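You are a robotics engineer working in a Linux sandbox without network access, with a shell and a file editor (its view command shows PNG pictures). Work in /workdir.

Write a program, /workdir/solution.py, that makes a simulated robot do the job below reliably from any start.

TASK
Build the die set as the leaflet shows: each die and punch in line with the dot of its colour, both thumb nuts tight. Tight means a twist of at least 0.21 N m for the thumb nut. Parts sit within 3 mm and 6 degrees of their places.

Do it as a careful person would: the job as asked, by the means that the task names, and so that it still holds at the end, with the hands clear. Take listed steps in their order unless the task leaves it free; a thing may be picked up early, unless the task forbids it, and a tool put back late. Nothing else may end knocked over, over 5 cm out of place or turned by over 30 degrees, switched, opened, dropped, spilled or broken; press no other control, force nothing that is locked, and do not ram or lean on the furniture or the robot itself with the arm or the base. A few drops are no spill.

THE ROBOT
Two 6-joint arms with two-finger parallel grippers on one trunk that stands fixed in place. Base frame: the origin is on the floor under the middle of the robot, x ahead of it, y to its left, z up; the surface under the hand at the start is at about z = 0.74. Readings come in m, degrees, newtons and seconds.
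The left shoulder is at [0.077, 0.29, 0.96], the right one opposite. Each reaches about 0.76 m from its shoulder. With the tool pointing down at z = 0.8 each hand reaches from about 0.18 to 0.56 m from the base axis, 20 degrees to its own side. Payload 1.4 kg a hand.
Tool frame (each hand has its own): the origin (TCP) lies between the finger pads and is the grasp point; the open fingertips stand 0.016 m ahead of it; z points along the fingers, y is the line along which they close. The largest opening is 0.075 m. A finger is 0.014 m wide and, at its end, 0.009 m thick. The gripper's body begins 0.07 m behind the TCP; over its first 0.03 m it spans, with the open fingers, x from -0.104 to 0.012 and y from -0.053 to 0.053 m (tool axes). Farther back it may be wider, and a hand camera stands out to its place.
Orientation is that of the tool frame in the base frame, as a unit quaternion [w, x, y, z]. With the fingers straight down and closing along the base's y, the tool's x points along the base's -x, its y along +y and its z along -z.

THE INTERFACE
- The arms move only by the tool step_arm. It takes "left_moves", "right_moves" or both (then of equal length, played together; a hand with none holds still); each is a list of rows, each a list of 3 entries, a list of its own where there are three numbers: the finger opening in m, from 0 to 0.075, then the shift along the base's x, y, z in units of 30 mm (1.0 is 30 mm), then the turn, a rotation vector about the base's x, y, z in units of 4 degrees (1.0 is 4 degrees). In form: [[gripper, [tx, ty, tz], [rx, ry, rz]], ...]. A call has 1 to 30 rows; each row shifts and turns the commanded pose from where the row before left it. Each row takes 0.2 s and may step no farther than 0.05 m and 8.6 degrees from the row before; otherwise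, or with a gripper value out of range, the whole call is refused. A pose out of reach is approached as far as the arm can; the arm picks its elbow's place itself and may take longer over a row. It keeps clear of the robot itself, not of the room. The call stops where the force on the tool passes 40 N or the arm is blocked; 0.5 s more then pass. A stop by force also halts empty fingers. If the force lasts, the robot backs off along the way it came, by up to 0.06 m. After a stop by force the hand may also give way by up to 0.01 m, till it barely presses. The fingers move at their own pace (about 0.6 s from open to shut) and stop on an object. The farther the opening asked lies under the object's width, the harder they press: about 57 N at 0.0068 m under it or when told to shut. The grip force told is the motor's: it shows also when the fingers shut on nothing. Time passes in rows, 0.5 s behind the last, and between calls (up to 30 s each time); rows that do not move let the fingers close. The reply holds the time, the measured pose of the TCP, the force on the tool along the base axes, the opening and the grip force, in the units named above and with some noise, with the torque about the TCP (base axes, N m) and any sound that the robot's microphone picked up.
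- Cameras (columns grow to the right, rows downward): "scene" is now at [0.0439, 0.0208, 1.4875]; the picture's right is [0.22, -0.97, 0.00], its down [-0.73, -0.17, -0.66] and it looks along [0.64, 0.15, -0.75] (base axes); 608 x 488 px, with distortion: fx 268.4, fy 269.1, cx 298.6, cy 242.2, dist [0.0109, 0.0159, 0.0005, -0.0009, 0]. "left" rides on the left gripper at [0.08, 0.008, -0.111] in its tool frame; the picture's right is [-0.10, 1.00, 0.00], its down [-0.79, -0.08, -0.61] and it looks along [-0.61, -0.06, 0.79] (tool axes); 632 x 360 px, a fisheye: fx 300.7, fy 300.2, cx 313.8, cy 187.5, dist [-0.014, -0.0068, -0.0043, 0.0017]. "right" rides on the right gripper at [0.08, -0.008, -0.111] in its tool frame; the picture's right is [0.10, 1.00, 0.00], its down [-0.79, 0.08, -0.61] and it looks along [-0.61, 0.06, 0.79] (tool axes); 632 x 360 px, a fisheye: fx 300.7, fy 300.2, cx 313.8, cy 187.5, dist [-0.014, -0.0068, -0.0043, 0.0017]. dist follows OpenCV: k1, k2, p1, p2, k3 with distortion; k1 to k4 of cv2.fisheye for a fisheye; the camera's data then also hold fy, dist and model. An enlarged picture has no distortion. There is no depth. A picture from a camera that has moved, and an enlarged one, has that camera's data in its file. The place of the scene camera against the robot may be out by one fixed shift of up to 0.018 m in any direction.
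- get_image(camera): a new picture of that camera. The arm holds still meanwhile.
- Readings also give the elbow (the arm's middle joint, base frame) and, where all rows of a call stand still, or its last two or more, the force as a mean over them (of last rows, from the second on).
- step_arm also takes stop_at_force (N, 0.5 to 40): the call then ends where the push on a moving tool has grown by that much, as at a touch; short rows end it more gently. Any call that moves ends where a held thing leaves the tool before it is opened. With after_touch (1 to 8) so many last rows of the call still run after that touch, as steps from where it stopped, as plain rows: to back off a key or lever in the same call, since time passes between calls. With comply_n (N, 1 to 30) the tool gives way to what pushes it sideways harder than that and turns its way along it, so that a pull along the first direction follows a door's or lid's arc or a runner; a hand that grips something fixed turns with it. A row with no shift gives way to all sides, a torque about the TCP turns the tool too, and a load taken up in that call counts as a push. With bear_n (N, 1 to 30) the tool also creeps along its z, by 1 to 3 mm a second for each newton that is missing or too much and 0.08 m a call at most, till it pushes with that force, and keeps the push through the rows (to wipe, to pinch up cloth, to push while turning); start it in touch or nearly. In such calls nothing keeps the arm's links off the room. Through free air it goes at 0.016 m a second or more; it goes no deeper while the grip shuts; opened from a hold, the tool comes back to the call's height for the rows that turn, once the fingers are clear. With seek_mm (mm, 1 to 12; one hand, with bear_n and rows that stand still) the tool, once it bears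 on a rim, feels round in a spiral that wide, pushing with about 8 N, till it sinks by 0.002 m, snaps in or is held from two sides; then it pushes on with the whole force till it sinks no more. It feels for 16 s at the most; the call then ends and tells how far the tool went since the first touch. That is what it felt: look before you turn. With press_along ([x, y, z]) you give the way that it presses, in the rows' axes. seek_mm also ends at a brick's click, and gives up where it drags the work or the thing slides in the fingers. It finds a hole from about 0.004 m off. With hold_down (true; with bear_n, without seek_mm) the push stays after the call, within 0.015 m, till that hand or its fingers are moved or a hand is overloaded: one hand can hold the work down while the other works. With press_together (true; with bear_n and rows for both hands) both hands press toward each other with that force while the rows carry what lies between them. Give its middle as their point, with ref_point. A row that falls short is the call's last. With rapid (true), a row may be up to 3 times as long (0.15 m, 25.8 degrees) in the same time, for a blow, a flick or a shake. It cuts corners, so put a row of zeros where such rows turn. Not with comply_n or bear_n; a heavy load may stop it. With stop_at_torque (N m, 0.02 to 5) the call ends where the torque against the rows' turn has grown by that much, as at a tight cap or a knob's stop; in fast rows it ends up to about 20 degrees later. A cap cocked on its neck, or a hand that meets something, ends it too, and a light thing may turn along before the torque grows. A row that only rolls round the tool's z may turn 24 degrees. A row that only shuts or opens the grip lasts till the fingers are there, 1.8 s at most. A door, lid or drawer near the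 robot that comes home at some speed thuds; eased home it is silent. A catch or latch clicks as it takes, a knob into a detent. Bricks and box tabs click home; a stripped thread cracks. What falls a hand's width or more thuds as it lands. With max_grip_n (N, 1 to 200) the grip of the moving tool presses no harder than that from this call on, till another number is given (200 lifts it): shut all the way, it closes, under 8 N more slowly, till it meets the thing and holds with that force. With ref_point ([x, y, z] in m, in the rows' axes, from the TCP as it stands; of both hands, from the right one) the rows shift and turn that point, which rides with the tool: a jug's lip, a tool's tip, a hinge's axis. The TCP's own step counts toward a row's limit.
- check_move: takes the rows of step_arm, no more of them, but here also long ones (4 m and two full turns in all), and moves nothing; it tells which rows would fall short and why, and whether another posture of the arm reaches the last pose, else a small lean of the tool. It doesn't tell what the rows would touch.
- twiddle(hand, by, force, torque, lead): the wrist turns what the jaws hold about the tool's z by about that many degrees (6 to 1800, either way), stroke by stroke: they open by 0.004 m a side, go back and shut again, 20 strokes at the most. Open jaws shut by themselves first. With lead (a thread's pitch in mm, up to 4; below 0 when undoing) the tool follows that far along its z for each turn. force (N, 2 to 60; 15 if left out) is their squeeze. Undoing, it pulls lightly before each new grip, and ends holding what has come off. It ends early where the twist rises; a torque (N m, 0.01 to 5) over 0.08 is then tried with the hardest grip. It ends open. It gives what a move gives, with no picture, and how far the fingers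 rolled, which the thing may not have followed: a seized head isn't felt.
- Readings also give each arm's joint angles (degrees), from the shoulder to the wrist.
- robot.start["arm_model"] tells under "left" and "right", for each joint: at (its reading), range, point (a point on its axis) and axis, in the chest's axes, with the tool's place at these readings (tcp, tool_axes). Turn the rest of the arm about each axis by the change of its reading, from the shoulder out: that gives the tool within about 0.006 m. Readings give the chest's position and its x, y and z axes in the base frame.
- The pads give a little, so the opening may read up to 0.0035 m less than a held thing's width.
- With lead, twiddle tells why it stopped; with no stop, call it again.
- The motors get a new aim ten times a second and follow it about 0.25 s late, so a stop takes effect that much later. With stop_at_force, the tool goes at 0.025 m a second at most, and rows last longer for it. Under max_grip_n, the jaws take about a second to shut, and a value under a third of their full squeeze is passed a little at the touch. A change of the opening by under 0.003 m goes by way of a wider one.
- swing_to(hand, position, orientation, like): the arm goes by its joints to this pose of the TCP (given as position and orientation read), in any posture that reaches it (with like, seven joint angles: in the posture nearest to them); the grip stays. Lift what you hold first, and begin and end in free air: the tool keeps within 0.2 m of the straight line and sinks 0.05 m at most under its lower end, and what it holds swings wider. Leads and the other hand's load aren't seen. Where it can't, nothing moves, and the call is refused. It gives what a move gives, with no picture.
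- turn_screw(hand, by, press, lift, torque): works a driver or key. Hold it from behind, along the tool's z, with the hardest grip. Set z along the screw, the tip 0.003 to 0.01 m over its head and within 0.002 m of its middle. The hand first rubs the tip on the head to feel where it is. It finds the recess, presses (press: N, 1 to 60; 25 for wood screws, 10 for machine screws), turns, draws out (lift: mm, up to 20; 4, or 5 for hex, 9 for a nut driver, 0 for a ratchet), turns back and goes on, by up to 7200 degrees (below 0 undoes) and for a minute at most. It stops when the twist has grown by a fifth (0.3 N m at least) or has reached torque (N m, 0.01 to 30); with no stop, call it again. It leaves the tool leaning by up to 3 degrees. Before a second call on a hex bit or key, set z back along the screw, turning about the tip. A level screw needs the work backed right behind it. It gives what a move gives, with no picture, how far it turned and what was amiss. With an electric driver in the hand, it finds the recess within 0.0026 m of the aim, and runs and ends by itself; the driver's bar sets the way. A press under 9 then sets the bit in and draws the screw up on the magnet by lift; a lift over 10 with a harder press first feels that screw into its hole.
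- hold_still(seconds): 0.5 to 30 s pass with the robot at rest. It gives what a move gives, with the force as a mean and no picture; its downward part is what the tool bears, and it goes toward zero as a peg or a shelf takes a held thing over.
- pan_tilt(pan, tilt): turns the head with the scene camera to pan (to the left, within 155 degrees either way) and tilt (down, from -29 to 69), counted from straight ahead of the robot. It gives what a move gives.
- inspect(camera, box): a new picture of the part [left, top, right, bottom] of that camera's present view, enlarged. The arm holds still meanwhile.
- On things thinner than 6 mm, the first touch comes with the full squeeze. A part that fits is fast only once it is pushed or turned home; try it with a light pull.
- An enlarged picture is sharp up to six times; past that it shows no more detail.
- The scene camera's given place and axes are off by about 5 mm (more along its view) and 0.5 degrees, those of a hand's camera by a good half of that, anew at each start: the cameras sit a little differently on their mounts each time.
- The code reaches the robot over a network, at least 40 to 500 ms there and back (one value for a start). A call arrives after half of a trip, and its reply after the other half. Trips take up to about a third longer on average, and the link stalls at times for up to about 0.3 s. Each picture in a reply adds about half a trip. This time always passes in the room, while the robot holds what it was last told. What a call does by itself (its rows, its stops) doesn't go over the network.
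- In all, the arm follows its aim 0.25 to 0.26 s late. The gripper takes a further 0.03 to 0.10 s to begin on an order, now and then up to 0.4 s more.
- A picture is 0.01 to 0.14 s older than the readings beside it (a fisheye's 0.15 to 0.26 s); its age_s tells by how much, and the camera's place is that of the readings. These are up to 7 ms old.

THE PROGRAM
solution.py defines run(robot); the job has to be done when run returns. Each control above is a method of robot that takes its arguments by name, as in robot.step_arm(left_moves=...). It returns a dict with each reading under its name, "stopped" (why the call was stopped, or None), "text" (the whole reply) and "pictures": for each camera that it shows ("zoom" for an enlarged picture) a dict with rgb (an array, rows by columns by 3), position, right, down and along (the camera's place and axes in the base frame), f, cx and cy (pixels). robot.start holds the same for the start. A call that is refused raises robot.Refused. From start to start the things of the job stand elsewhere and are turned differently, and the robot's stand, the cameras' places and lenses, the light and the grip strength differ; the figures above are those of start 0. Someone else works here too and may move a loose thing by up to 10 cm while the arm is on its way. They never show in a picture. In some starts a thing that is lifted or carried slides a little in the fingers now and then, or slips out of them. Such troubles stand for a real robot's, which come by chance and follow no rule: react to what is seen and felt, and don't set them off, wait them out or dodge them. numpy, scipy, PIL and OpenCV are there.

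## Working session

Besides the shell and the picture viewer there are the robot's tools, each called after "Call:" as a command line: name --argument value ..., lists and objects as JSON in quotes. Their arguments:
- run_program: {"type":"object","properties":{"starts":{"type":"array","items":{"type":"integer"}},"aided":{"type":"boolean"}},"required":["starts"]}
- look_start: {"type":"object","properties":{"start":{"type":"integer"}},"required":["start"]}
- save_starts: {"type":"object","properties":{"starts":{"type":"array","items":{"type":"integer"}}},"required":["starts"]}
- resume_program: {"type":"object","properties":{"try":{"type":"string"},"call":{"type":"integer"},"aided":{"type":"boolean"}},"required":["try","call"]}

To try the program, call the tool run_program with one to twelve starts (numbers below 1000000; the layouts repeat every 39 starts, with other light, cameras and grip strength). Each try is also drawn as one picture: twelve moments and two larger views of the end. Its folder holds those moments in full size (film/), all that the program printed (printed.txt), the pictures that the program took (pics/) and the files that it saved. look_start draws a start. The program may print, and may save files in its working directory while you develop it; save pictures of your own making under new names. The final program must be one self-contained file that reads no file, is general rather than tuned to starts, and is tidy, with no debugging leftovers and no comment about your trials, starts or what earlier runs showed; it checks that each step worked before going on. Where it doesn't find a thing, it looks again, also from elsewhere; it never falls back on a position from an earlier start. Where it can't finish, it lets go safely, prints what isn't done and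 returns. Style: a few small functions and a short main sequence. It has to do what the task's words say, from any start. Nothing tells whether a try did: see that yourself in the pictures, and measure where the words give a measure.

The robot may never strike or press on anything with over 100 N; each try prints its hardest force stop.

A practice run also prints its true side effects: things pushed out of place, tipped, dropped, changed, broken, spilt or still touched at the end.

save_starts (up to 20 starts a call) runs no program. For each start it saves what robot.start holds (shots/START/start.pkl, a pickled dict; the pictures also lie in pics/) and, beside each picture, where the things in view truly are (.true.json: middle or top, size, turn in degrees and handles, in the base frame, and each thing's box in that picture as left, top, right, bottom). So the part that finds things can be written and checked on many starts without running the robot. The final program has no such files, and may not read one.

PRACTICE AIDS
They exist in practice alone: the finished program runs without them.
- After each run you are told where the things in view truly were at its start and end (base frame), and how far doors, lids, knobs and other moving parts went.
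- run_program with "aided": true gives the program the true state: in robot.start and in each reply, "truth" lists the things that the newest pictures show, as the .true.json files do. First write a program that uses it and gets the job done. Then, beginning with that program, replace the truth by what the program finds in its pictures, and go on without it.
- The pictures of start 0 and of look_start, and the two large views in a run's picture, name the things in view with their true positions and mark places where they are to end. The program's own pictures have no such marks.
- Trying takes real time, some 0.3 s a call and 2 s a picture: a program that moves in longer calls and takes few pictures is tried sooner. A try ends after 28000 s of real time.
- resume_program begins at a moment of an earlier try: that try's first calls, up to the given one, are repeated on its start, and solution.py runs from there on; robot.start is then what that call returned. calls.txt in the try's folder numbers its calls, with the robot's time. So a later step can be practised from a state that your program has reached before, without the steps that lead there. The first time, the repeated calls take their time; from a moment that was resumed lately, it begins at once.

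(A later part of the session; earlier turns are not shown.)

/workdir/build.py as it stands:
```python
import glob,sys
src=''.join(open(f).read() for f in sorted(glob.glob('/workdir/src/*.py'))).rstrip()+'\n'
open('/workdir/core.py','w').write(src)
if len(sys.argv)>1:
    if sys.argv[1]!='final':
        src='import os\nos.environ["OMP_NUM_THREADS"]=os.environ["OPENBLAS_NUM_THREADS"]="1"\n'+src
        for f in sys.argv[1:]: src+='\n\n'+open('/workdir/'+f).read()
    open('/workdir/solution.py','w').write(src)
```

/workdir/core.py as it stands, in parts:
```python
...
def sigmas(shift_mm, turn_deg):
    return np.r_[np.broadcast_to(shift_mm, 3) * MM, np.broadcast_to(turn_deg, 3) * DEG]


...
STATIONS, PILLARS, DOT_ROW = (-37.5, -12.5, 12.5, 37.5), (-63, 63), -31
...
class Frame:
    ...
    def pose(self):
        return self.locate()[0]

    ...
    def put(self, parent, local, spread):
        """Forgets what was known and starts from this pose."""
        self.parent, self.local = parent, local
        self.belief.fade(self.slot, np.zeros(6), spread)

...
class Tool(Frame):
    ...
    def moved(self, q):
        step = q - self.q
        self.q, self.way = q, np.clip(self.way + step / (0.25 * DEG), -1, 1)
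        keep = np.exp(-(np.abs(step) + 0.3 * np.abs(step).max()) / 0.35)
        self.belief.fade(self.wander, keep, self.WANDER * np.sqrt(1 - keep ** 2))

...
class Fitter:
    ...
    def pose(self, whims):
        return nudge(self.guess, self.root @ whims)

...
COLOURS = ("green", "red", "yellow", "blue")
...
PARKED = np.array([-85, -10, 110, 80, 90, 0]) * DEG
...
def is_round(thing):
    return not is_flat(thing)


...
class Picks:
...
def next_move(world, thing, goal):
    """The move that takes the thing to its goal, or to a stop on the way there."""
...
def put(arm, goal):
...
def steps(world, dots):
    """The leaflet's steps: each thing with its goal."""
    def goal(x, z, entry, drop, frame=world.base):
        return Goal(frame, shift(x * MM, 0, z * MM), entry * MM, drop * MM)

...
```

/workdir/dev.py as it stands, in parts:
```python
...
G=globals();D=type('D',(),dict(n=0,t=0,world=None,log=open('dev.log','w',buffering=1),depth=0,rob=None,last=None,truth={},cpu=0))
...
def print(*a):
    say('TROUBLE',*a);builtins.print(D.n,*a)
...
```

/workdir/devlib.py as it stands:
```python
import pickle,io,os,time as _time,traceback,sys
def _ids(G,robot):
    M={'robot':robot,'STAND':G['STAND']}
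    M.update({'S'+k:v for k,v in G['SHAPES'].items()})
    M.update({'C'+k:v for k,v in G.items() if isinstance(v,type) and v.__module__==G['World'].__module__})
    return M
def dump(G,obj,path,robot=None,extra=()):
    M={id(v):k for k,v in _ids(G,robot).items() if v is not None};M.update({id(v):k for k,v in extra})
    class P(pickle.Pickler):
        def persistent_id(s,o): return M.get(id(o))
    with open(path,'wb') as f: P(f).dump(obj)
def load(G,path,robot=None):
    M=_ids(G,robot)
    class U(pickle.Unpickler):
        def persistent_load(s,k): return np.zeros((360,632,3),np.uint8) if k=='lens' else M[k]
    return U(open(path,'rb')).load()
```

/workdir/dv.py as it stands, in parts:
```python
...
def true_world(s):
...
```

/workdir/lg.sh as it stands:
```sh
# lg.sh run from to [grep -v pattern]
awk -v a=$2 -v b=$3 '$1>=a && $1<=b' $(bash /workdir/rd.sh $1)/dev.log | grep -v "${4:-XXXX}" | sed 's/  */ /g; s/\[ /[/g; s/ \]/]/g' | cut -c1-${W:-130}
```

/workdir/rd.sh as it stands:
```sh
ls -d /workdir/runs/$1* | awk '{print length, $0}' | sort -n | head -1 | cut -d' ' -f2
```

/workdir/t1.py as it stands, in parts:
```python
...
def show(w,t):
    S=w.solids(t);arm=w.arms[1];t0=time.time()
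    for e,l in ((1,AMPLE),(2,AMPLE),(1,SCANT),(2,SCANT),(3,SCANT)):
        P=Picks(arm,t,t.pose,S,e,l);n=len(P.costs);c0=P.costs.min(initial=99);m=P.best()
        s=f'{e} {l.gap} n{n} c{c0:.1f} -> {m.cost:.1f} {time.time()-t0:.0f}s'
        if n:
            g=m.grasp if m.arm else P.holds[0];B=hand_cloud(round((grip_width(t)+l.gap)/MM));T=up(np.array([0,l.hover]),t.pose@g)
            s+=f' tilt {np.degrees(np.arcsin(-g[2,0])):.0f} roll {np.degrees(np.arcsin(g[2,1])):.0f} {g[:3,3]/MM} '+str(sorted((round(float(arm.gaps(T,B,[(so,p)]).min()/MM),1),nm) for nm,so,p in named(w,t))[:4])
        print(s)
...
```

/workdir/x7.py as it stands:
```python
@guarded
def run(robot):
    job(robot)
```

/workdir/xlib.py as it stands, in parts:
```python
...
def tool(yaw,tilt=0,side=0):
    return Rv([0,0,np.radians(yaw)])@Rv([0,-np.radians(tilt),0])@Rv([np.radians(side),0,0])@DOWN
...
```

```bash
cd /workdir; W=150 bash lg.sh 043_start32 178 222 "see silver\|see black\|see bench\|see orange\|see purple\|die \|punch" | head -90; python cmd2.py 043_start32 right 180 248 | grep -i "leant\|press" | cut -c1-200
```

```text
 178 0.0 CHECKPOINT 178
 178 0.0 leeway -1.4 room 1.3 ends 2.0 16.4 bent [0.5 1.1 1. 6.3 2.4 11.1]
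 178 0.0 leeway -2.0 room 1.6 ends 2.7 16.2 bent [0.6 1.9 1.2 8.1 2.4 13.2]
 178 0.0 leeway -1.2 room 1.9 ends 1.9 17.7 bent [1.3 1.4 2.5 6.6 3.9 17.5]
 178 0.0 leeway -2.2 room 1.2 ends 3.0 17.6 bent [0.9 1.1 0.8 7.7 3. 10.1]
 178 0.0 leeway 0.4 room 2.7 ends 4.7 18.7 bent [0.3 1. 1.7 6. 3.7 15.4]
 178 0.0 leeway -0.0 room 3.9 ends 4.2 18.7 bent [0.7 1. 2.2 7.3 3.2 18.2]
 178 0.0 leeway -0.2 room 2.9 ends 3.6 18.9 bent [0.9 0.5 0.5 8.4 4.6 19.]
 178 0.0 leeway 0.4 room 3.2 ends 3.7 18.7 bent [0.9 0.8 1. 8.8 4.1 10.1]
 178 0.0 leeway -1.5 room 1.2 ends 3.3 20.2 bent [0.7 0.9 1.1 6.9 3.6 11.2]
 178 0.0 leeway -1.2 room 2.6 ends 4.0 19.8 bent [1. 1.9 1.9 7.9 4.1 13.]
 178 0.0 leeway -1.4 room 0.6 ends 2.2 20.3 bent [0.4 1.7 3.2 6.8 4.8 14.2]
 178 0.0 leeway -0.3 room 4.5 ends 4.5 18.1 bent [0.4 1.4 2.8 4.3 7.6 15.]
 178 0.0 leeway -1.1 room 1.4 ends 3.4 19.8 bent [0.8 0.8 1.1 7.4 3.8 11.6]
 178 0.0 leeway -2.5 room 2.9 ends 2.9 18.4 bent [1.3 0.9 2.9 2.9 4.8 19.8]
 178 0.0 leeway -2.6 room 4.0 ends 5.0 18.0 bent [0.8 1.4 2.3 6. 4.5 15.4]
 178 0.0 leeway -2.5 room 3.2 ends 3.6 18.0 bent [0.6 2. 3.5 5.4 3.8 16.5]
 178 0.0 leeway -2.3 room 3.8 ends 3.8 17.9 bent [0.7 1.5 2.5 5.8 4.3 17.6]
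 178 0.0 leeway -1.4 room 1.9 ends 2.6 19.0 bent [0.7 1. 0.8 2.9 1.4 8.6]
 178 0.0 leeway -2.7 room 0.8 ends 2.4 17.9 bent [0.9 1.5 2.2 7.1 4.6 22.]
 178 0.0 leeway -2.3 room 2.6 ends 2.6 17.4 bent [0.7 1.6 2.5 7.4 1.3 21.3]
 178 0.0 plan cost 16.3 67.5s
 178 0.0 PICK bronze spacer right tilt 56 roll 2 [-8. -5.6 26.] SCANT
 179 444.9 travel left [-85. -10. 110. 80. 90. 0.] miss [-0.3 0.1 -0.1 -0.1 -0.1 -0.3]
 180 452.8 travel right [21.5 41. 91.7 -14.1 81.9 -2.4] miss [-0. 0.1 0. 0.3 -0.2 -0.4]
 181 452.8 see bronze spacer 0.77 d [3.3 -0.2 0.4 0. 0.3 0.] sd[0.3 0.3 0.7] f802
 181 452.8 leeway -3.3 room 1.5 ends 16.5 2.2 bent [0.5 0.8 1.5 4.9 4.5 9.6]
 182 461.8 travel right [21.5 65.7 64.8 -11.3 81.9 -2.4] miss [-0.1 -0.4 0.6 -0.6 -0.2 -0.1]
 183 461.8 see bronze spacer 0.71 d [0. -0.9 0.3 0.1 -0. -0.] sd[0.3 0.2 0.6] f856
 184 464.2 slide 3.5 miss [0.2 -0.6 1.4 0.1 -0.1 0.] F [6.8, 3.3, -3.2]
 185 464.2 see bronze spacer 0.69 d [-1. -0.2 0.1 0. -0.1 -0.] sd[0.3 0.2 0.5] f851
 186 466.9 slide 11.9 miss [-0.4 -1. -0.4 -0.1 0.1 0.] F [-8.2, -2.8, 1.4]
 187 466.9 see bronze spacer 0.79 d [1.7 0.5 0.6 -0. 0.2 0.] sd[0.3 0.1 0.5] f882
 188 469.1 slide 2.5 miss [-0.1 -0.2 0.8 0.1 0. -0.1] F [2.8, 1.9, 1.0]
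 189 470.3 grip 0.0 -> 20.0 58.7
 190 472.0 slide 14.0 miss [3. 1. 7.2 0.4 -1. -0.] F [4.0, 1.5, -2.6]
 191 472.0 see bronze spacer 0.72 d [-0.3 0. 0.1 0.7 -0.1 -0.1] sd[0.3 0.1 0.6] f1367
 191 472.0 hold [-1.2 0.4 -0.4 -1.3 -0.1 0.8]
 191 472.0 PUT bronze spacer None [370.4 138.1 740.]
 191 472.0 release 0.0
 191 472.0 leeway -5.8 room 2.5 ends 2.5 19.0 bent [0.5 0.7 1.4 4.3 2.2 9.5]
 193 486.8 travel right [65.4 45.8 102.2 -19.9 128. 32.4] miss [0. 0.1 0.1 -0.2 -0.1 0.1]
 194 486.8 see bronze spacer 0.69 d [-0. -0. 0. -0.1 -0. -0.] sd[0.3 0.1 0.5] f886
 194 486.8 over [1.4 -1.8 17.3] entry 0 L0.5
 195 489.1 slide 13.5 miss [0.6 1.5 1.4 0.7 -0.1 -0.2] F [-1.5, -3.9, 2.3]
 196 490.6 slide 2.2 miss [-0.9 -1.2 -1.5 -0.1 0.2 0.] F [-0.6, -1.2, -2.7]
 197 491.9 slide 2.1 miss [-0.6 -1.3 -0.9 -0.3 0.1 0.] F [0.3, 1.9, -0.3]
 198 491.9 see bronze spacer 0.73 d [-0.1 -0. 0.1 -0.1 -0. -0.] sd[0.3 0.1 0.5] f886
 198 491.9 over [0.7 1.1 3.9] entry 0 L0.3
 199 494.2 slide 1.2 miss [-0.8 0.1 -0.4 0.1 0.3 0.2] F [3.0, 3.6, -4.4]
 200 495.4 slide 0.8 miss [-0.6 0.2 -0.3 0.1 0.2 0.1] F [1.5, 1.4, -2.7]
 201 496.7 slide 0.7 miss [-0.6 0. -0.5 0.1 0.2 0.1] F [1.5, 2.3, -1.7]
 202 497.9 slide 0.8 miss [-0.4 0.4 0.1 0. 0.1 0.2] F [0.3, 2.2, -0.8]
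 203 499.4 slide 4.5 miss [0.6 1.2 -0.9 0.3 -0.1 -0.] F [-2.4, -4.9, 3.0]
 204 499.4 see bronze spacer 0.53/0.70 d [0.9 -0.1 -0.7 2. 2.1 1.4] sd[0.4 0.1 0.6] f885
 204 499.4 over [-1.4 -1.8 0.2] entry 0 L2.4
 205 502.1 grip 29.0 -> 29.2 0.0
 206 503.8 slide 25.0 miss [-2.3 -4.3 -5.7 -1.3 0.7 -0.1] F [1.9, 3.5, -2.1]
 207 503.8 see bronze spacer 0.71 d [0.4 -0.4 1.4 0.1 0.8 -0.4] sd[0.3 0.2 0.8] f814
 207 503.8 result bronze spacer [0.6 1. 0.7] L2.5
 207 503.8 plan cost 4.9 2.4s
 207 503.8 PICK bronze spacer left tilt 0 roll 0 [-0.4 -0.3 21.5] 
 208 514.4 travel right [-85. -10. 110. 80. 90. 0.] miss [-0.3 0.5 0.4 -0.6 0.1 -0.2]
 209 520.2 travel left [21.5 39.1 97. 44.5 86.5 38.3] miss [0. 0.1 -0.1 0. 0.1 -0.]
 210 520.2 MISS bronze spacer -0.00/-0.00 d [0. 0. 0. 0. 0. 0.] sd[1.6 1.4 1.3] f878
 210 520.2 MISS bronze spacer -0.00/0.00 d [0. 0. 0. 0. 0. 0.] sd[1.6 1.4 1.3] f878
 210 520.2 TROUBLE the bronze spacer is not where it was
 211 523.0 grip 41.1 -> 41.1 0.1
 212 529.0 travel left [-85. -10. 110. 80. 90. 0.] miss [-0.1 0.1 0.2 -0.3 -0. 0.1]
 216 529.0 search bronze spacer True [339.5 68. 740.] L0 None
 216 529.0 see bronze spacer 0.82 d [-0.1 -0.1 0. 0. 0. -0.] f1000
 216 529.0 plan cost 5.0 2.3s
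 216 529.0 PICK bronze spacer left tilt 0 roll 0 [-0.5 -0.1 21.5] 
 217 541.1 travel left [34.2 39.2 96.3 43.3 88.2 45.] miss [0.1 0.1 -0.2 0.4 0.5 0.2]
 218 541.1 see bronze spacer 0.69 d [-0.6 1.3 0.2 -0.1 0. -0.1] sd[0.3 0.1 0.6] f875
 219 543.8 slide 16.3 miss [0. -0.3 -0.8 -0.1 0.1 -0.3] F [0.7, 0.0, 2.4]
 220 543.8 see bronze spacer 0.75 d [-0.4 0. -0.3 0. -0. -0.] sd[0.3 0.1 0.6] f891
 221 546.1 slide 14.5 miss [1.1 -0.4 0.9 0.1 -0.1 0.] F [1.9, -1.9, 1.8]
 222 546.1 see bronze spacer 0.84 d [-0.1 -0.2 -0.2 0. -0. -0.] sd[0.3 0.1 0.5] f911Traceback (most recent call last):
  File "/workdir/cmd2.py", line 8, in <module>
    if cmd is None: cmd=[x for x in load(vars(sys.modules['core']),f'{rundir(run)}/snap/0001.pkl')[0].arms if x.name==h][0].aim
                                    ~~~~^^^^^^^^^^^^^^^^^^^^^^^^^^^^^^^^^^^^^^^^^^^^^^^^^^^^^^^^^^
  File "<string>", line 16, in load
FileNotFoundError: [Errno 2] No such file or directory: '/workdir/runs/043_start32/snap/0001.pkl'
```

```bash
cd /workdir; python build.py; cat > t3.py <<'E'
from t_goal import *
for s in sys.argv[1:]:
    w=true_world(int(s))
    for a in w.arms: a.tool.moved(PARKED)
    for t,g in steps(w,dict(zip(COLOURS,STATIONS))):
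        t.goal=g
        if t.pose[0,3]>w.bench.pose[0,3]+.085 and is_round(t):
            t0=time.time()
            try: m=next_move(w,t,g);G=m.grasp;r=f'{m.cost:.1f} tilt {np.degrees(np.arcsin(-G[2,0])):.0f} {m.leeway.gap} {m.goal.frame}'
            except Trouble as e: r=str(e)
            print(s,t,t.pose[:2,3],r,f'{time.time()-t0:.0f}s',flush=True)
        t.put(g.frame,g.pose,sigmas(.3,.3));t.fitted=True
E
time (timeout 200 python t3.py 0 11 5 23 & timeout 200 python t3.py 12 17 25 9; wait)
```

```text
0 bronze spacer [ 0.721 -0.112] 13.7 tilt 54 0.012 None 22s
12 green die [ 0.699 -0.084] 17.7 tilt 57 0.012 None 30s
11 purple spring [ 0.683 -0.165] 17.7 tilt 53 0.012 None 18s
12 blue die [ 0.721 -0.17 ] 14.7 tilt 48 0.012 None 25s
11 black nut [ 0.648 -0.225] 12.0 tilt 50 0.012 None 16s
12 purple spring [ 0.652 -0.266] 9.7 tilt 48 0.012 silver base 1s
17 black nut [ 0.661 -0.199] 10.5 tilt 51 0.012 None 12s
9 purple spring [ 0.634 -0.305] 8.4 tilt 54 0.012 None 13s
9 black nut [ 0.566 -0.208] 9.3 tilt 42 0.012 silver base 1s
5 green die [ 0.66  -0.078] 18.4 tilt 57 0.012 None 27s
5 bronze spacer [ 0.6   -0.116] 11.4 tilt 42 0.012 None 12s
5 purple spring [ 0.608 -0.212] 9.7 tilt 48 0.012 silver base 1s
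5 black nut [ 0.622 -0.297] 8.1 tilt 42 0.012 silver base 1s
23 bronze spacer [ 0.569 -0.221] 30.6 tilt 48 0.012 None 21s
real	1m58.676s
user	3m24.291s
sys	0m3.324s
```

```bash
cd /workdir; rm -f resume.txt; python build.py dev.py x7.py; cp -r src tmp/src_044; df -h /workdir | tail -1
```

```text
/dev/vda        252G   14G   68G  17% /
```

Call:
run_program --starts '[34,35,36,37,38,44,51,72]'

```text
start 34: the program ran to its end; ended at 1608 s after 771 calls; force stops 0; side effects: none; picture: runs/044_start34/film.png
truly, at the start (base frame, m): die set base middle [0.354, 0.121, 0.804], turned 118.0 degrees; green die middle [0.281, -0.174, 0.752], turned -75.0 degrees; green punch middle [0.472, -0.15, 0.777], turned -90.0 degrees; red die middle [0.428, -0.11, 0.798], turned -90.0 degrees; red punch middle [0.472, -0.23, 0.777], turned -90.0 degrees; yellow die middle [0.428, -0.23, 0.798], turned -90.0 degrees; yellow punch middle [0.472, -0.11, 0.777], turned -90.0 degrees; blue die middle [0.546, -0.224, 0.752], turned 5.0 degrees; blue punch middle [0.472, -0.19, 0.777], turned -90.0 degrees; black stripper plate middle [0.438, 0.484, 0.756], turned -89.0 degrees; silver punch plate middle [0.514, 0.485, 0.757], turned -89.0 degrees; orange top plate middle [0.348, 0.556, 0.756], turned -74.0 degrees; bronze spacer middle [0.326, -0.346, 0.748], turned 6.0 degrees; purple spring middle [0.309, -0.098, 0.756], turned -59.0 degrees; bronze spacer middle [0.399, -0.027, 0.748], turned 31.0 degrees; purple spring middle [0.435, -0.313, 0.756], turned 125.0 degrees
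truly, at the end (base frame, m): die set base middle [0.354, 0.121, 0.804], turned 118.0 degrees; green die middle [0.372, 0.088, 0.764], turned 3.0 degrees; red punch middle [0.36, 0.11, 0.809], turned -60.0 degrees; yellow die middle [0.348, 0.131, 0.764], turned 63.0 degrees; blue punch middle [0.335, 0.153, 0.809], turned 88.0 degrees; black stripper plate middle [0.354, 0.12, 0.784], turned 119.0 degrees; silver punch plate middle [0.354, 0.12, 0.825], turned 119.0 degrees; orange top plate middle [0.353, 0.121, 0.846], turned 118.0 degrees; bronze spacer middle [0.323, 0.176, 0.772], turned 174.0 degrees; purple spring middle [0.323, 0.176, 0.804], turned 74.0 degrees; bronze spacer middle [0.383, 0.065, 0.772], turned 3.0 degrees; purple spring middle [0.384, 0.065, 0.804], turned 151.0 degrees; thumb nut middle [0.324, 0.176, 0.859], turned -53.0 degrees; thumb nut middle [0.384, 0.065, 0.86], turned 16.0 degrees; yellow cloth middle [0.143, -0.655, 0.755]; plate rest middle [0.437, 0.484, 0.746], turned -89.0 degrees
115 the blue die is not where it was
undone [] [True, True]
cpu 353

start 35: the program ran to its end; ended at 1802 s after 845 calls; force stops 0; side effects: none; picture: runs/044_start35/film.png
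truly, at the start (base frame, m): die set base middle [0.286, 0.317, 0.804], turned -113.0 degrees; green die middle [0.498, -0.18, 0.752], turned -131.0 degrees; green punch middle [0.403, -0.098, 0.777], turned -97.0 degrees; red die middle [0.364, -0.052, 0.798], turned -97.0 degrees; red punch middle [0.392, -0.177, 0.777], turned -97.0 degrees; yellow die middle [0.349, -0.171, 0.798], turned -97.0 degrees; yellow punch middle [0.408, -0.058, 0.777], turned -97.0 degrees; blue die middle [0.29, 0.079, 0.752], turned -117.0 degrees; blue punch middle [0.398, -0.137, 0.777], turned -97.0 degrees; black stripper plate middle [0.419, 0.543, 0.756], turned -97.0 degrees; silver punch plate middle [0.494, 0.534, 0.757], turned -97.0 degrees; orange top plate middle [0.332, 0.651, 0.754], turned 87.0 degrees; bronze spacer middle [0.273, 0.133, 0.748], turned -103.0 degrees; purple spring middle [0.484, -0.043, 0.756], turned 59.0 degrees; bronze spacer middle [0.267, 0.036, 0.748], turned 161.0 degrees; purple spring middle [0.329, -0.289, 0.756], turned 49.0 degrees
truly, at the end (base frame, m): die set base middle [0.286, 0.317, 0.804], turned -113.0 degrees; green die middle [0.301, 0.352, 0.764], turned -105.0 degrees; green punch middle [0.301, 0.352, 0.809], turned -35.0 degrees; red die middle [0.291, 0.329, 0.764], turned 13.0 degrees; red punch middle [0.291, 0.329, 0.809], turned 33.0 degrees; yellow die middle [0.281, 0.306, 0.764], turned -48.0 degrees; yellow punch middle [0.281, 0.306, 0.809], turned 123.0 degrees; blue die middle [0.271, 0.283, 0.764], turned -118.0 degrees; blue punch middle [0.271, 0.283, 0.809], turned -76.0 degrees; black stripper plate middle [0.286, 0.318, 0.784], turned -113.0 degrees; silver punch plate middle [0.286, 0.317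, 0.825], turned -114.0 degrees; orange top plate middle [0.287, 0.317, 0.846], turned 66.0 degrees; bronze spacer middle [0.262, 0.26, 0.772], turned -71.0 degrees; purple spring middle [0.261, 0.26, 0.804], turned 61.0 degrees; bronze spacer middle [0.311, 0.375, 0.772], turned -74.0 degrees; purple spring middle [0.311, 0.375, 0.804], turned 62.0 degrees
399 the green punch cannot be reached
undone [] [True, True]
cpu 403

start 36: the program ran to its end; ended at 1612 s after 722 calls; force stops 0; side effects: none; picture: runs/044_start36/film.png
truly, at the start (base frame, m): die set base middle [0.294, 0.262, 0.804], turned -163.0 degrees; green die middle [0.3, -0.147, 0.752], turned -24.0 degrees; green punch middle [0.405, -0.037, 0.777], turned -88.0 degrees; red die middle [0.36, 0.002, 0.798], turned -88.0 degrees; red punch middle [0.408, -0.117, 0.777], turned -88.0 degrees; yellow die middle [0.364, -0.118, 0.798], turned -88.0 degrees; yellow punch middle [0.404, 0.003, 0.777], turned -88.0 degrees; blue die middle [0.352, 0.087, 0.752], turned -122.0 degrees; blue punch middle [0.406, -0.077, 0.777], turned -88.0 degrees; black stripper plate middle [0.397, 0.625, 0.756], turned -92.0 degrees; silver punch plate middle [0.473, 0.622, 0.757], turned -92.0 degrees; orange top plate middle [0.259, 0.463, 0.746], turned 102.0 degrees; bronze spacer middle [0.286, 0.135, 0.748], turned 174.0 degrees; purple spring middle [0.309, -0.035, 0.756], turned -81.0 degrees; bronze spacer middle [0.372, 0.156, 0.748], turned -162.0 degrees; purple spring middle [0.578, -0.001, 0.756], turned -48.0 degrees
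truly, at the end (base frame, m): die set base middle [0.294, 0.262, 0.804], turned -163.0 degrees; green die middle [0.33, 0.273, 0.764], turned 12.0 degrees; green punch middle [0.33, 0.273, 0.809], turned -132.0 degrees; red die middle [0.306, 0.266, 0.764], turned -33.0 degrees; red punch middle [0.306, 0.265, 0.809], turned -28.0 degrees; yellow die middle [0.282, 0.258, 0.764], turned -84.0 degrees; yellow punch middle [0.282, 0.258, 0.809], turned 61.0 degrees; blue die middle [0.258, 0.251, 0.764], turned -138.0 degrees; blue punch middle [0.258, 0.252, 0.809], turned -145.0 degrees; black stripper plate middle [0.294, 0.262, 0.784], turned -164.0 degrees; silver punch plate middle [0.294, 0.262, 0.825], turned -163.0 degrees; orange top plate middle [0.294, 0.262, 0.846], turned 16.0 degrees; bronze spacer middle [0.233, 0.244, 0.772], turned -163.0 degrees; purple spring middle [0.234, 0.244, 0.804], turned 36.0 degrees; bronze spacer middle [0.354, 0.28, 0.772], turned -50.0 degrees; purple spring middle [0.354, 0.28, 0.804], turned -137.0 degrees
undone [] [True, True]
cpu 311

start 37: the program ran to its end; ended at 1895 s after 1002 calls; force stops 0; side effects: none; picture: runs/044_start37/film.png
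truly, at the start (base frame, m): die set base middle [0.468, 0.072, 0.804], turned 117.0 degrees; green die middle [0.707, -0.145, 0.752], turned -107.0 degrees; green punch middle [0.545, -0.198, 0.777], turned -99.0 degrees; red die middle [0.508, -0.151, 0.798], turned -99.0 degrees; red punch middle [0.532, -0.277, 0.777], turned -99.0 degrees; yellow die middle [0.489, -0.269, 0.798], turned -99.0 degrees; yellow punch middle [0.552, -0.158, 0.777], turned -99.0 degrees; blue die middle [0.671, -0.259, 0.752], turned 17.0 degrees; blue punch middle [0.539, -0.237, 0.777], turned -99.0 degrees; black stripper plate middle [0.582, 0.45, 0.756], turned -72.0 degrees; silver punch plate middle [0.654, 0.473, 0.757], turned -72.0 degrees; orange top plate middle [0.488, 0.458, 0.757], turned 83.0 degrees; bronze spacer middle [0.503, -0.089, 0.748], turned -7.0 degrees; purple spring middle [0.463, -0.369, 0.756], turned -142.0 degrees; bronze spacer middle [0.412, -0.394, 0.748], turned -167.0 degrees; purple spring middle [0.615, -0.149, 0.756], turned 90.0 degrees
truly, at the end (base frame, m): die set base middle [0.468, 0.072, 0.804], turned 117.0 degrees; green punch middle [0.485, 0.039, 0.809], turned 156.0 degrees; red punch middle [0.473, 0.061, 0.809], turned 163.0 degrees; yellow die middle [0.462, 0.084, 0.764], turned 122.0 degrees; black stripper plate middle [0.468, 0.072, 0.784], turned 117.0 degrees; silver punch plate middle [0.467, 0.072, 0.825], turned -63.0 degrees; orange top plate middle [0.467, 0.072, 0.846], turned -63.0 degrees; bronze spacer middle [0.496, 0.016, 0.772], turned 128.0 degrees; purple spring middle [0.44, 0.128, 0.804], turned -80.0 degrees; bronze spacer middle [0.439, 0.128, 0.772], turned -134.0 degrees; purple spring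 middle [0.496, 0.015, 0.804], turned 151.0 degrees; thumb nut middle [0.439, 0.128, 0.86], turned -90.0 degrees; thumb nut middle [0.496, 0.016, 0.86], turned -146.0 degrees; yellow cloth middle [0.243, -0.705, 0.755]; grey gland nut middle [0.31, 0.77, 0.753], turned -90.0 degrees
167 the green die is not where it was
undone [] [True, True]
cpu 402

start 38: the program ran to its end; ended at 1734 s after 863 calls; force stops 0; side effects: none; picture: runs/044_start38/film.png
truly, at the start (base frame, m): die set base middle [0.35, 0.187, 0.804], turned -67.0 degrees; green die middle [0.307, -0.265, 0.752], turned -151.0 degrees; green punch middle [0.403, -0.084, 0.777], turned -80.0 degrees; red die middle [0.353, -0.052, 0.798], turned -80.0 degrees; red punch middle [0.416, -0.163, 0.777], turned -80.0 degrees; yellow die middle [0.373, -0.171, 0.798], turned -80.0 degrees; yellow punch middle [0.396, -0.045, 0.777], turned -80.0 degrees; blue die middle [0.288, -0.142, 0.752], turned 124.0 degrees; blue punch middle [0.41, -0.124, 0.777], turned -80.0 degrees; black stripper plate middle [0.457, 0.496, 0.756], turned -71.0 degrees; silver punch plate middle [0.529, 0.521, 0.757], turned -71.0 degrees; orange top plate middle [0.366, 0.453, 0.758], turned -72.0 degrees; bronze spacer middle [0.353, 0.054, 0.748], turned 93.0 degrees; purple spring middle [0.538, -0.172, 0.756], turned 35.0 degrees; bronze spacer middle [0.286, -0.034, 0.748], turned -58.0 degrees; purple spring middle [0.278, -0.084, 0.756], turned -19.0 degrees
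truly, at the end (base frame, m): die set base middle [0.35, 0.187, 0.804], turned -67.0 degrees; green die middle [0.335, 0.222, 0.764], turned -88.0 degrees; green punch middle [0.335, 0.222, 0.809], turned 7.0 degrees; red die middle [0.345, 0.198, 0.764], turned 70.0 degrees; red punch middle [0.345, 0.198, 0.809], turned 113.0 degrees; yellow die middle [0.355, 0.175, 0.764], turned 110.0 degrees; yellow punch middle [0.355, 0.175, 0.809], turned 143.0 degrees; blue die middle [0.364, 0.152, 0.764], turned 7.0 degrees; blue punch middle [0.365, 0.152, 0.809], turned -78.0 degrees; black stripper plate middle [0.349, 0.187, 0.784], turned 113.0 degrees; silver punch plate middle [0.35, 0.187, 0.825], turned 113.0 degrees; orange top plate middle [0.35, 0.187, 0.846], turned 113.0 degrees; bronze spacer middle [0.325, 0.245, 0.772], turned 72.0 degrees; purple spring middle [0.325, 0.245, 0.804], turned 64.0 degrees; bronze spacer middle [0.374, 0.129, 0.772], turned 66.0 degrees; purple spring middle [0.374, 0.129, 0.804], turned 152.0 degrees
undone [] [True, True]
cpu 375

start 44: the program ran to its end; ended at 1948 s after 917 calls; force stops 0; side effects: none; picture: runs/044_start44/film.png
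truly, at the start (base frame, m): die set base middle [0.396, 0.294, 0.804], turned -146.0 degrees; green die middle [0.661, -0.078, 0.752], turned 177.0 degrees; green punch middle [0.49, -0.1, 0.777], turned -79.0 degrees; red die middle [0.439, -0.069, 0.798], turned -79.0 degrees; red punch middle [0.506, -0.178, 0.777], turned -79.0 degrees; yellow die middle [0.463, -0.187, 0.798], turned -79.0 degrees; yellow punch middle [0.482, -0.06, 0.777], turned -79.0 degrees; blue die middle [0.39, 0.145, 0.752], turned 168.0 degrees; blue punch middle [0.498, -0.139, 0.777], turned -79.0 degrees; black stripper plate middle [0.479, 0.566, 0.756], turned -77.0 degrees; silver punch plate middle [0.553, 0.583, 0.757], turned -77.0 degrees; orange top plate middle [0.405, 0.549, 0.758], turned -77.0 degrees; bronze spacer middle [0.6, -0.116, 0.748], turned -115.0 degrees; purple spring middle [0.608, -0.212, 0.756], turned -3.0 degrees; bronze spacer middle [0.439, -0.287, 0.748], turned -147.0 degrees; purple spring middle [0.341, -0.153, 0.756], turned 66.0 degrees
truly, at the end (base frame, m): die set base middle [0.396, 0.294, 0.804], turned -146.0 degrees; red die middle [0.406, 0.302, 0.764], turned 0.0 degrees; red punch middle [0.407, 0.301, 0.809], turned -76.0 degrees; yellow die middle [0.386, 0.287, 0.764], turned 81.0 degrees; blue die middle [0.365, 0.274, 0.764], turned 134.0 degrees; blue punch middle [0.365, 0.273, 0.809], turned 54.0 degrees; black stripper plate middle [0.396, 0.294, 0.784], turned -146.0 degrees; silver punch plate middle [0.396, 0.294, 0.825], turned 34.0 degrees; orange top plate middle [0.396, 0.294, 0.846], turned -146.0 degrees; purple spring middle [0.343, 0.259, 0.804], turned 39.0 degrees; bronze spacer middle [0.343, 0.259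, 0.772], turned -132.0 degrees; purple spring middle [0.448, 0.329, 0.804], turned -28.0 degrees; thumb nut middle [0.343, 0.259, 0.86], turned 53.0 degrees; thumb nut middle [0.448, 0.329, 0.86], turned 79.0 degrees; yellow cloth middle [0.193, -0.605, 0.755]
128 the green die is not where it was
480 the red punch is not where it was put
undone [] [True, True]
cpu 430

start 51: the program ran to its end; ended at 1992 s after 1041 calls; force stops 0; side effects: none; picture: runs/044_start51/film.png
truly, at the start (base frame, m): die set base middle [0.459, 0.262, 0.804], turned -89.0 degrees; green die middle [0.699, -0.083, 0.752], turned -67.0 degrees; green punch middle [0.487, -0.044, 0.777], turned -76.0 degrees; red die middle [0.435, -0.016, 0.798], turned -76.0 degrees; red punch middle [0.507, -0.121, 0.777], turned -76.0 degrees; yellow die middle [0.464, -0.132, 0.798], turned -76.0 degrees; yellow punch middle [0.477, -0.005, 0.777], turned -76.0 degrees; blue die middle [0.721, -0.17, 0.752], turned 45.0 degrees; blue punch middle [0.497, -0.083, 0.777], turned -76.0 degrees; black stripper plate middle [0.492, 0.469, 0.756], turned -88.0 degrees; silver punch plate middle [0.568, 0.472, 0.757], turned -88.0 degrees; orange top plate middle [0.398, 0.533, 0.756], turned -107.0 degrees; bronze spacer middle [0.409, -0.222, 0.748], turned 153.0 degrees; purple spring middle [0.569, -0.268, 0.756], turned -6.0 degrees; bronze spacer middle [0.374, -0.072, 0.748], turned 118.0 degrees; purple spring middle [0.652, -0.265, 0.756], turned 160.0 degrees
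truly, at the end (base frame, m): die set base middle [0.459, 0.262, 0.804], turned -89.0 degrees; red die middle [0.459, 0.275, 0.764], turned 43.0 degrees; red punch middle [0.459, 0.275, 0.809], turned -117.0 degrees; yellow die middle [0.459, 0.249, 0.764], turned -103.0 degrees; blue punch middle [0.46, 0.225, 0.809], turned 79.0 degrees; black stripper plate middle [0.46, 0.262, 0.784], turned 91.0 degrees; silver punch plate middle [0.459, 0.262, 0.825], turned -89.0 degrees; orange top plate middle [0.46, 0.262, 0.846], turned 91.0 degrees; bronze spacer middle [0.461, 0.199, 0.772], turned 151.0 degrees; purple spring middle [0.459, 0.325, 0.804], turned 113.0 degrees; bronze spacer middle [0.458, 0.325, 0.772], turned -5.0 degrees; purple spring middle [0.461, 0.199, 0.804], turned -157.0 degrees; thumb nut middle [0.458, 0.325, 0.86], turned 105.0 degrees; thumb nut middle [0.461, 0.199, 0.859], turned 54.0 degrees; yellow cloth middle [0.243, -0.655, 0.755]
165 the blue die is not where it was
796 the black nut does not go in
undone [] [True, True]
cpu 502

start 72: the program ran to its end; ended at 1958 s after 993 calls; force stops 0; side effects: none; picture: runs/044_start72/film.png
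truly, at the start (base frame, m): die set base middle [0.349, 0.225, 0.804], turned 101.0 degrees; green die middle [0.432, 0.0, 0.752], turned -31.0 degrees; green punch middle [0.46, -0.138, 0.777], turned -85.0 degrees; red die middle [0.413, -0.102, 0.798], turned -85.0 degrees; red punch middle [0.467, -0.217, 0.777], turned -85.0 degrees; yellow die middle [0.423, -0.221, 0.798], turned -85.0 degrees; yellow punch middle [0.457, -0.098, 0.777], turned -85.0 degrees; blue die middle [0.417, -0.33, 0.752], turned -178.0 degrees; blue punch middle [0.463, -0.178, 0.777], turned -85.0 degrees; black stripper plate middle [0.39, 0.497, 0.756], turned -68.0 degrees; silver punch plate middle [0.46, 0.526, 0.757], turned -68.0 degrees; orange top plate middle [0.318, 0.421, 0.758], turned 116.0 degrees; bronze spacer middle [0.31, 0.078, 0.748], turned -41.0 degrees; purple spring middle [0.372, 0.042, 0.756], turned 38.0 degrees; bronze spacer middle [0.629, -0.198, 0.748], turned 77.0 degrees; purple spring middle [0.487, -0.306, 0.756], turned -137.0 degrees
truly, at the end (base frame, m): die set base middle [0.349, 0.225, 0.804], turned 101.0 degrees; green die middle [0.356, 0.188, 0.764], turned -174.0 degrees; green punch middle [0.356, 0.189, 0.809], turned -107.0 degrees; red die middle [0.351, 0.213, 0.764], turned 116.0 degrees; red punch middle [0.351, 0.213, 0.809], turned 45.0 degrees; yellow die middle [0.346, 0.237, 0.764], turned -174.0 degrees; yellow punch middle [0.346, 0.237, 0.809], turned -48.0 degrees; blue die middle [0.342, 0.262, 0.764], turned 60.0 degrees; blue punch middle [0.341, 0.262, 0.809], turned -106.0 degrees; black stripper plate middle [0.349, 0.225, 0.784], turned 101.0 degrees; silver punch plate middle [0.349, 0.226, 0.825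], turned 102.0 degrees; orange top plate middle [0.349, 0.225, 0.846], turned -79.0 degrees; bronze spacer middle [0.361, 0.163, 0.772], turned -4.0 degrees; purple spring middle [0.362, 0.164, 0.804], turned 38.0 degrees; purple spring middle [0.337, 0.287, 0.804], turned -42.0 degrees; thumb nut middle [0.336, 0.287, 0.859], turned 61.0 degrees
99 the green die is not where it was
371 the purple spring is not seen in the hand
522 the left arm stopped in row 7 (left hand): the held thing left the tool; the commanded pose is now the measured one
undone [] [True, True]
cpu 487
```

```bash
cd /workdir; ls; ls runs 2>/dev/null | tail -5; cat sm.sh
```

```text
build.py
bundle.py
c1.py
c2.py
cmd.py
cmd2.py
core.py
core040.py
dev.py
devlib.py
dv.py
fake.py
fk.sh
fk_hook.py
fk_hook2.py
g1.py
g2.py
g3.py
hit.py
j1.py
j10.py
j2.py
j3.py
j4.py
j5.py
j6.py
j7.py
j8.py
j9.py
k1.py
k2.py
kin.py
l1.py
lg.sh
mont.py
p1.py
p2.py
p20.py
p21.py
p3.py
pics
rd.sh
runs
s1.py
s2.py
shots
sm.sh
solution.py
src
start0
sub.py
synth.py
t1.py
t2.py
t3.py
t9.py
t_base.py
t_case.py
t_cv.py
t_die.py
t_drop.py
t_far.py
t_flip.py
t_goal.py
t_hard.py
t_hold.py
t_load.py
t_mask.py
t_moved.py
t_nut.py
t_p13.py
t_plan.py
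t_plate.py
t_probe.py
t_probe2.py
t_probe3.py
t_probe4.py
t_probe5.py
t_probe6.py
t_probe7.py
t_punch.py
t_rest.py
t_s24.py
t_sc.py
t_slide.py
t_stand.py
t_stat.py
t_survey.py
t_tmp.py
t_way.py
t_why.py
tmp
top.py
tp.sh
tr.py
vlib.py
x1.py
x10.py
x11.py
x12.py
x13.py
x2.py
x3.py
x3h.py
x4.py
x5.py
x6.py
x7.py
x8.py
x9.py
xlib.py
044_start37
044_start38
044_start44
044_start51
044_start72
# sm.sh run [from]: one line per pick
grep 'PICK\|PUT\|result\|TROUB\|release\|NUT' $(bash /workdir/rd.sh $1)/dev.log | awk -v a=${2:-0} '$1>=a' | sed 's/  */ /g; s/\[ /[/g; s/ \]/]/g' | awk '/PICK/{s=$0; sub(/.*PICK/,"",s); sub(/\[.*/,"",s); printf "\n%s%s",$1,s} /PUT/{printf "-> %s ",($0~/None/?"bench":($0~/holder/?"holder":"set"))} /release/{printf "rel %s ",$4} /result/{sub(/.*\[/,"["); printf "%s ",$0} /TROUB/{printf "!%s ",$1} /NUT/{printf "\n%s",$0}'; echo
```

```bash
cd /workdir; cat build.py; awk 'length>120 {print FILENAME": "FNR": "length}' src/*.py; wc -l src/*.py
```

```text
import glob,sys
src=''.join(open(f).read() for f in sorted(glob.glob('/workdir/src/*.py'))).rstrip()+'\n'
open('/workdir/core.py','w').write(src)
if len(sys.argv)>1:
    if sys.argv[1]!='final':
        src='import os\nos.environ["OMP_NUM_THREADS"]=os.environ["OPENBLAS_NUM_THREADS"]="1"\n'+src
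        for f in sys.argv[1:]: src+='\n\n'+open('/workdir/'+f).read()
    open('/workdir/solution.py','w').write(src)
src/50_world.py: 61: 122
src/50_world.py: 80: 122
src/50_world.py: 144: 122
src/60_arm.py: 293: 123
src/70_plan.py: 10: 121
src/70_plan.py: 265: 122
src/70_plan.py: 303: 134
src/85_nuts.py: 71: 123
   172 src/10_geometry.py
   165 src/20_shapes.py
   147 src/30_belief.py
   251 src/40_vision.py
   284 src/50_world.py
   339 src/60_arm.py
   310 src/70_plan.py
   413 src/80_job.py
    90 src/85_nuts.py
    37 src/90_main.py
  2208 total
```

```bash
cd /workdir; for p in "50_world 61" "50_world 80" "50_world 144" "60_arm 293" "70_plan 10" "70_plan 265" "70_plan 303" "85_nuts 71"; do set -- $p; echo "--- $1 $2"; sed -n "$(($2-1)),$(($2+1))p" src/$1.py; done; for d in runs/044_*; do echo $d; grep -i 'sweep\|NUT' $d/dev.log | tail -6 | cut -c1-170; done
```

```text
--- 50_world 61
        """The same for the leaflet and all that is behind the bench."""
        return [(self.leaflet.shape.solids[0], self.leaflet.pose), *((solid, self.bench.pose) for solid in FURNITURE[1:])]

--- 50_world 80
    def observe(self, view, thing, *slacks):
        """Corrects the belief by the thing's edges; tells whether it was seen. It may have moved by one of the slacks."""
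        fit, taken = self.fit(view, thing), NO_SLACK
--- 50_world 144
        brush = 17 if is_flat(thing) else 13 if thing.paint == "black" else 3
        return contours(cv2.morphologyEx(mask, cv2.MORPH_OPEN, cv2.getStructuringElement(cv2.MORPH_ELLIPSE, [brush] * 2)))

--- 60_arm 293
        aside = norm(rays[:, :2], axis=1, keepdims=True) + 1e-9
        pixels = [self.lens["cx"], self.lens["cy"]] + self.lens["f"] * np.arctan2(aside, rays[:, 2:]) * rays[:, :2] / aside
        size = np.array(self.lens["rgb"].shape[1::-1]) - 1
--- 70_plan 10
PINCH = np.array([0, 0, 12]) * MM
SWINGS = shift(*PINCH) @ turn(Y, np.array([-2.5, 2.5]) * DEG) @ shift(*-PINCH)  # how far a hold may differ from the plan

--- 70_plan 265
        free &= world.on_bench(points, 20 * MM).all(1) & (norm(poses[:, :3, 3] - thing.pose[:3, 3], axis=1) > 30 * MM)
        yield from (Goal(None, pose, 0.0, (7.5 if is_flat(thing) else 3 * (lean(pose) > 0)) * MM) for pose in poses[free])

--- 70_plan 303
    stands = is_round(thing) and lean(thing.pose) < 30 * DEG
    for efforts, leeway, enough in (([0], AMPLE, 6), ([1], AMPLE, 20), ([2], AMPLE, 24), ([1, 2] + [3] * int(stands), SCANT, np.inf)):
        picks += [Picks(arm, thing, thing.pose, solids, effort, leeway) for effort in efforts for arm in world.arms]
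--- 85_nuts 71
def screw_down(world, nut, to_the_end):
    """Runs the nut down with a light pinch, to just over its seat or till it resists a slow turn with the hardest grip."""
    arm, holds = reach_nut(world, nut)
runs/044_start34
 754 1568.9 see black nut 0.62/0.64 d [ 0.6  0.3  1.1 -0.1  0.   0.1] sd[0.4 0.1 1. ] f906
 758 1579.1  sweep 44 {'stop_at_torque': 0.15} True J6 28.3 F [0.4, -0.7, 0.1] T [-0.11, 0.04, -0.12] 19.4
 760 1583.3 NUT left 220 gap -0.1 True
 761 1583.3 see black nut 0.68/0.68 d [ 1.   0.3  0.7 -0.1  0.1  0.1] sd[0.4 0.1 1. ] f906
 766 1597.8  sweep 10 {'stop_at_torque': 0.3} True J6 75.0 F [2.5, -0.2, 0.7] T [-0.21, -0.23, -0.08] 54.5
 768 1600.7 NUT left 50 gap -0.3 True
runs/044_start35
 830 1758.3 see black nut 0.68 d [ 0.8 -0.8  0.8  0.2  0.   0.1] sd[0.4 0.1 0.6] f915
 832 1770.9  sweep 46 {'stop_at_torque': 0.15} True J6 -46.3 F [-1.0, 0.6, 0.3] T [-0.11, 0.13, -0.03] 21.0
 834 1777.7 NUT left 230 gap -0.7 True
 835 1777.7 see black nut 0.70 d [0.9 0.1 0.4 0.1 0.  0.1] sd[0.4 0.1 0.6] f917
 840 1792.2  sweep 10 {'stop_at_torque': 0.3} True J6 70.5 F [-0.6, 0.4, 0.2] T [-0.03, -0.02, 0.0] 55.1
 842 1795.3 NUT left 50 gap -1.2 True
runs/044_start36
 708 1569.5 see black nut 0.70 d [ 1.   0.1  0.8 -0.1  0.1  0.1] sd[0.4 0.1 0.6] f912
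 711 1582.6  sweep 46 {'stop_at_torque': 0.15} True J6 -56.7 F [-1.0, 0.4, 0.3] T [-0.05, 0.07, -0.08] 22.5
 713 1590.0 NUT left 230 gap 0.7 True
 714 1590.0 see black nut 0.72 d [ 1.1 -0.   0.9  0.   0.   0.1] sd[0.4 0.1 0.6] f914
 716 1600.2  sweep 10 {'stop_at_torque': 0.3} True J6 81.8 F [0.4, -1.2, 0.1] T [0.06, -0.14, -0.06] 56.8
 718 1603.3 NUT left 50 gap -0.0 True
runs/044_start37
 987 1857.2 see black nut 0.84 d [ 0.1  0.1  0.2  0.1 -0.  -0.1] sd[0.3 0.1 0.5] f901
 990 1866.6  sweep 23 {'stop_at_torque': 0.15} True J6 -44.4 F [4.4, -2.5, 2.0] T [0.02, -0.1, -0.09] 29.1
 992 1872.4 NUT left 115 gap 0.5 True
 993 1872.4 see black nut 0.79 d [-0.3  0.3  0.3  0.  -0.  -0.1] sd[0.3 0.1 0.5] f903
 997 1884.2  sweep 10 {'stop_at_torque': 0.3} True J6 17.5 F [-1.6, 1.5, -0.1] T [0.1, -0.13, -0.1] 59.3
 999 1887.0 NUT left 50 gap 0.4 True
runs/044_start38
 846 1698.8 see black nut 0.76 d [ 0.4  0.4  0.4 -0.1  0.1  0.1] sd[0.4 0.1 0.6] f912
 850 1705.2  sweep 45 {'stop_at_torque': 0.15} True J6 85.8 F [1.7, 0.0, 0.1] T [-0.05, -0.18, -0.12] 25.2
 852 1707.8 NUT left 225 gap -1.0 True
 853 1707.8 see black nut 0.70 d [-1.1 -0.4 -0.7 -0.  -0.  -0.2] sd[0.4 0.1 0.6] f910
 858 1724.5  sweep 10 {'stop_at_torque': 0.3} True J6 59.5 F [0.5, -0.6, 0.4] T [-0.07, -0.11, 0.02] 51.3
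 860 1727.8 NUT left 50 gap -1.0 True
runs/044_start44
 903 1920.3 see black nut 0.65/0.67 d [1.2 0.4 0.7 0.1 0.1 0.1] sd[0.4 0.1 0.6] f914
 905 1924.1  sweep 45 {'stop_at_torque': 0.15} True J6 98.4 F [4.8, 0.6, 3.0] T [0.13, -0.05, -0.18] 20.5
 907 1926.5 NUT left 225 gap -0.4 True
 908 1926.5 see black nut 0.71 d [-1.1 -0.8 -0.8  0.1  0.1 -0.2] sd[0.4 0.1 0.5] f910
 912 1938.4  sweep 10 {'stop_at_torque': 0.3} True J6 79.9 F [-0.1, 0.3, 1.0] T [0.04, 0.09, -0.04] 54.3
 914 1941.3 NUT left 50 gap -0.5 True
runs/044_start51
1026 1964.8 see black nut 0.69 d [1.1 0.  0.1 0.  0.1 0.1] sd[0.4 0.1 0.6] f917
1030 1973.9  sweep 44 {'stop_at_torque': 0.15} True J6 25.5 F [-1.0, 0.8, -0.6] T [-0.02, 0.07, -0.1] 17.9
1032 1977.9 NUT left 220 gap -0.6 True
1033 1977.9 see black nut 0.70 d [1.  0.4 0.1 0.1 0.  0.1] sd[0.4 0.1 0.6] f916
1036 1983.2  sweep 10 {'stop_at_torque': 0.3} True J6 97.5 F [0.0, 0.1, 1.2] T [0.07, -0.19, -0.03] 58.8
1038 1985.5 NUT left 50 gap -0.9 True
runs/044_start72
 978 1924.8 see black nut 0.77 d [ 0.7 -0.1  0.4  0.2  0.1  0.1] sd[0.4 0.1 0.5] f914
 981 1935.5  sweep 46 {'stop_at_torque': 0.15} True J6 -49.0 F [-2.1, 2.1, -0.8] T [-0.06, 0.2, -0.13] 23.9
 983 1942.1 NUT left 230 gap -0.0 True
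 984 1942.1 see black nut 0.83 d [ 1.2  0.6  0.7 -0.1  0.1  0.2] sd[0.4 0.1 0.5] f917
 988 1949.4  sweep 10 {'stop_at_torque': 0.3} True J6 94.6 F [0.7, -0.2, 0.6] T [-0.2, -0.3, -0.03] 60.2
 990 1951.7 NUT left 50 gap -0.4 True
```

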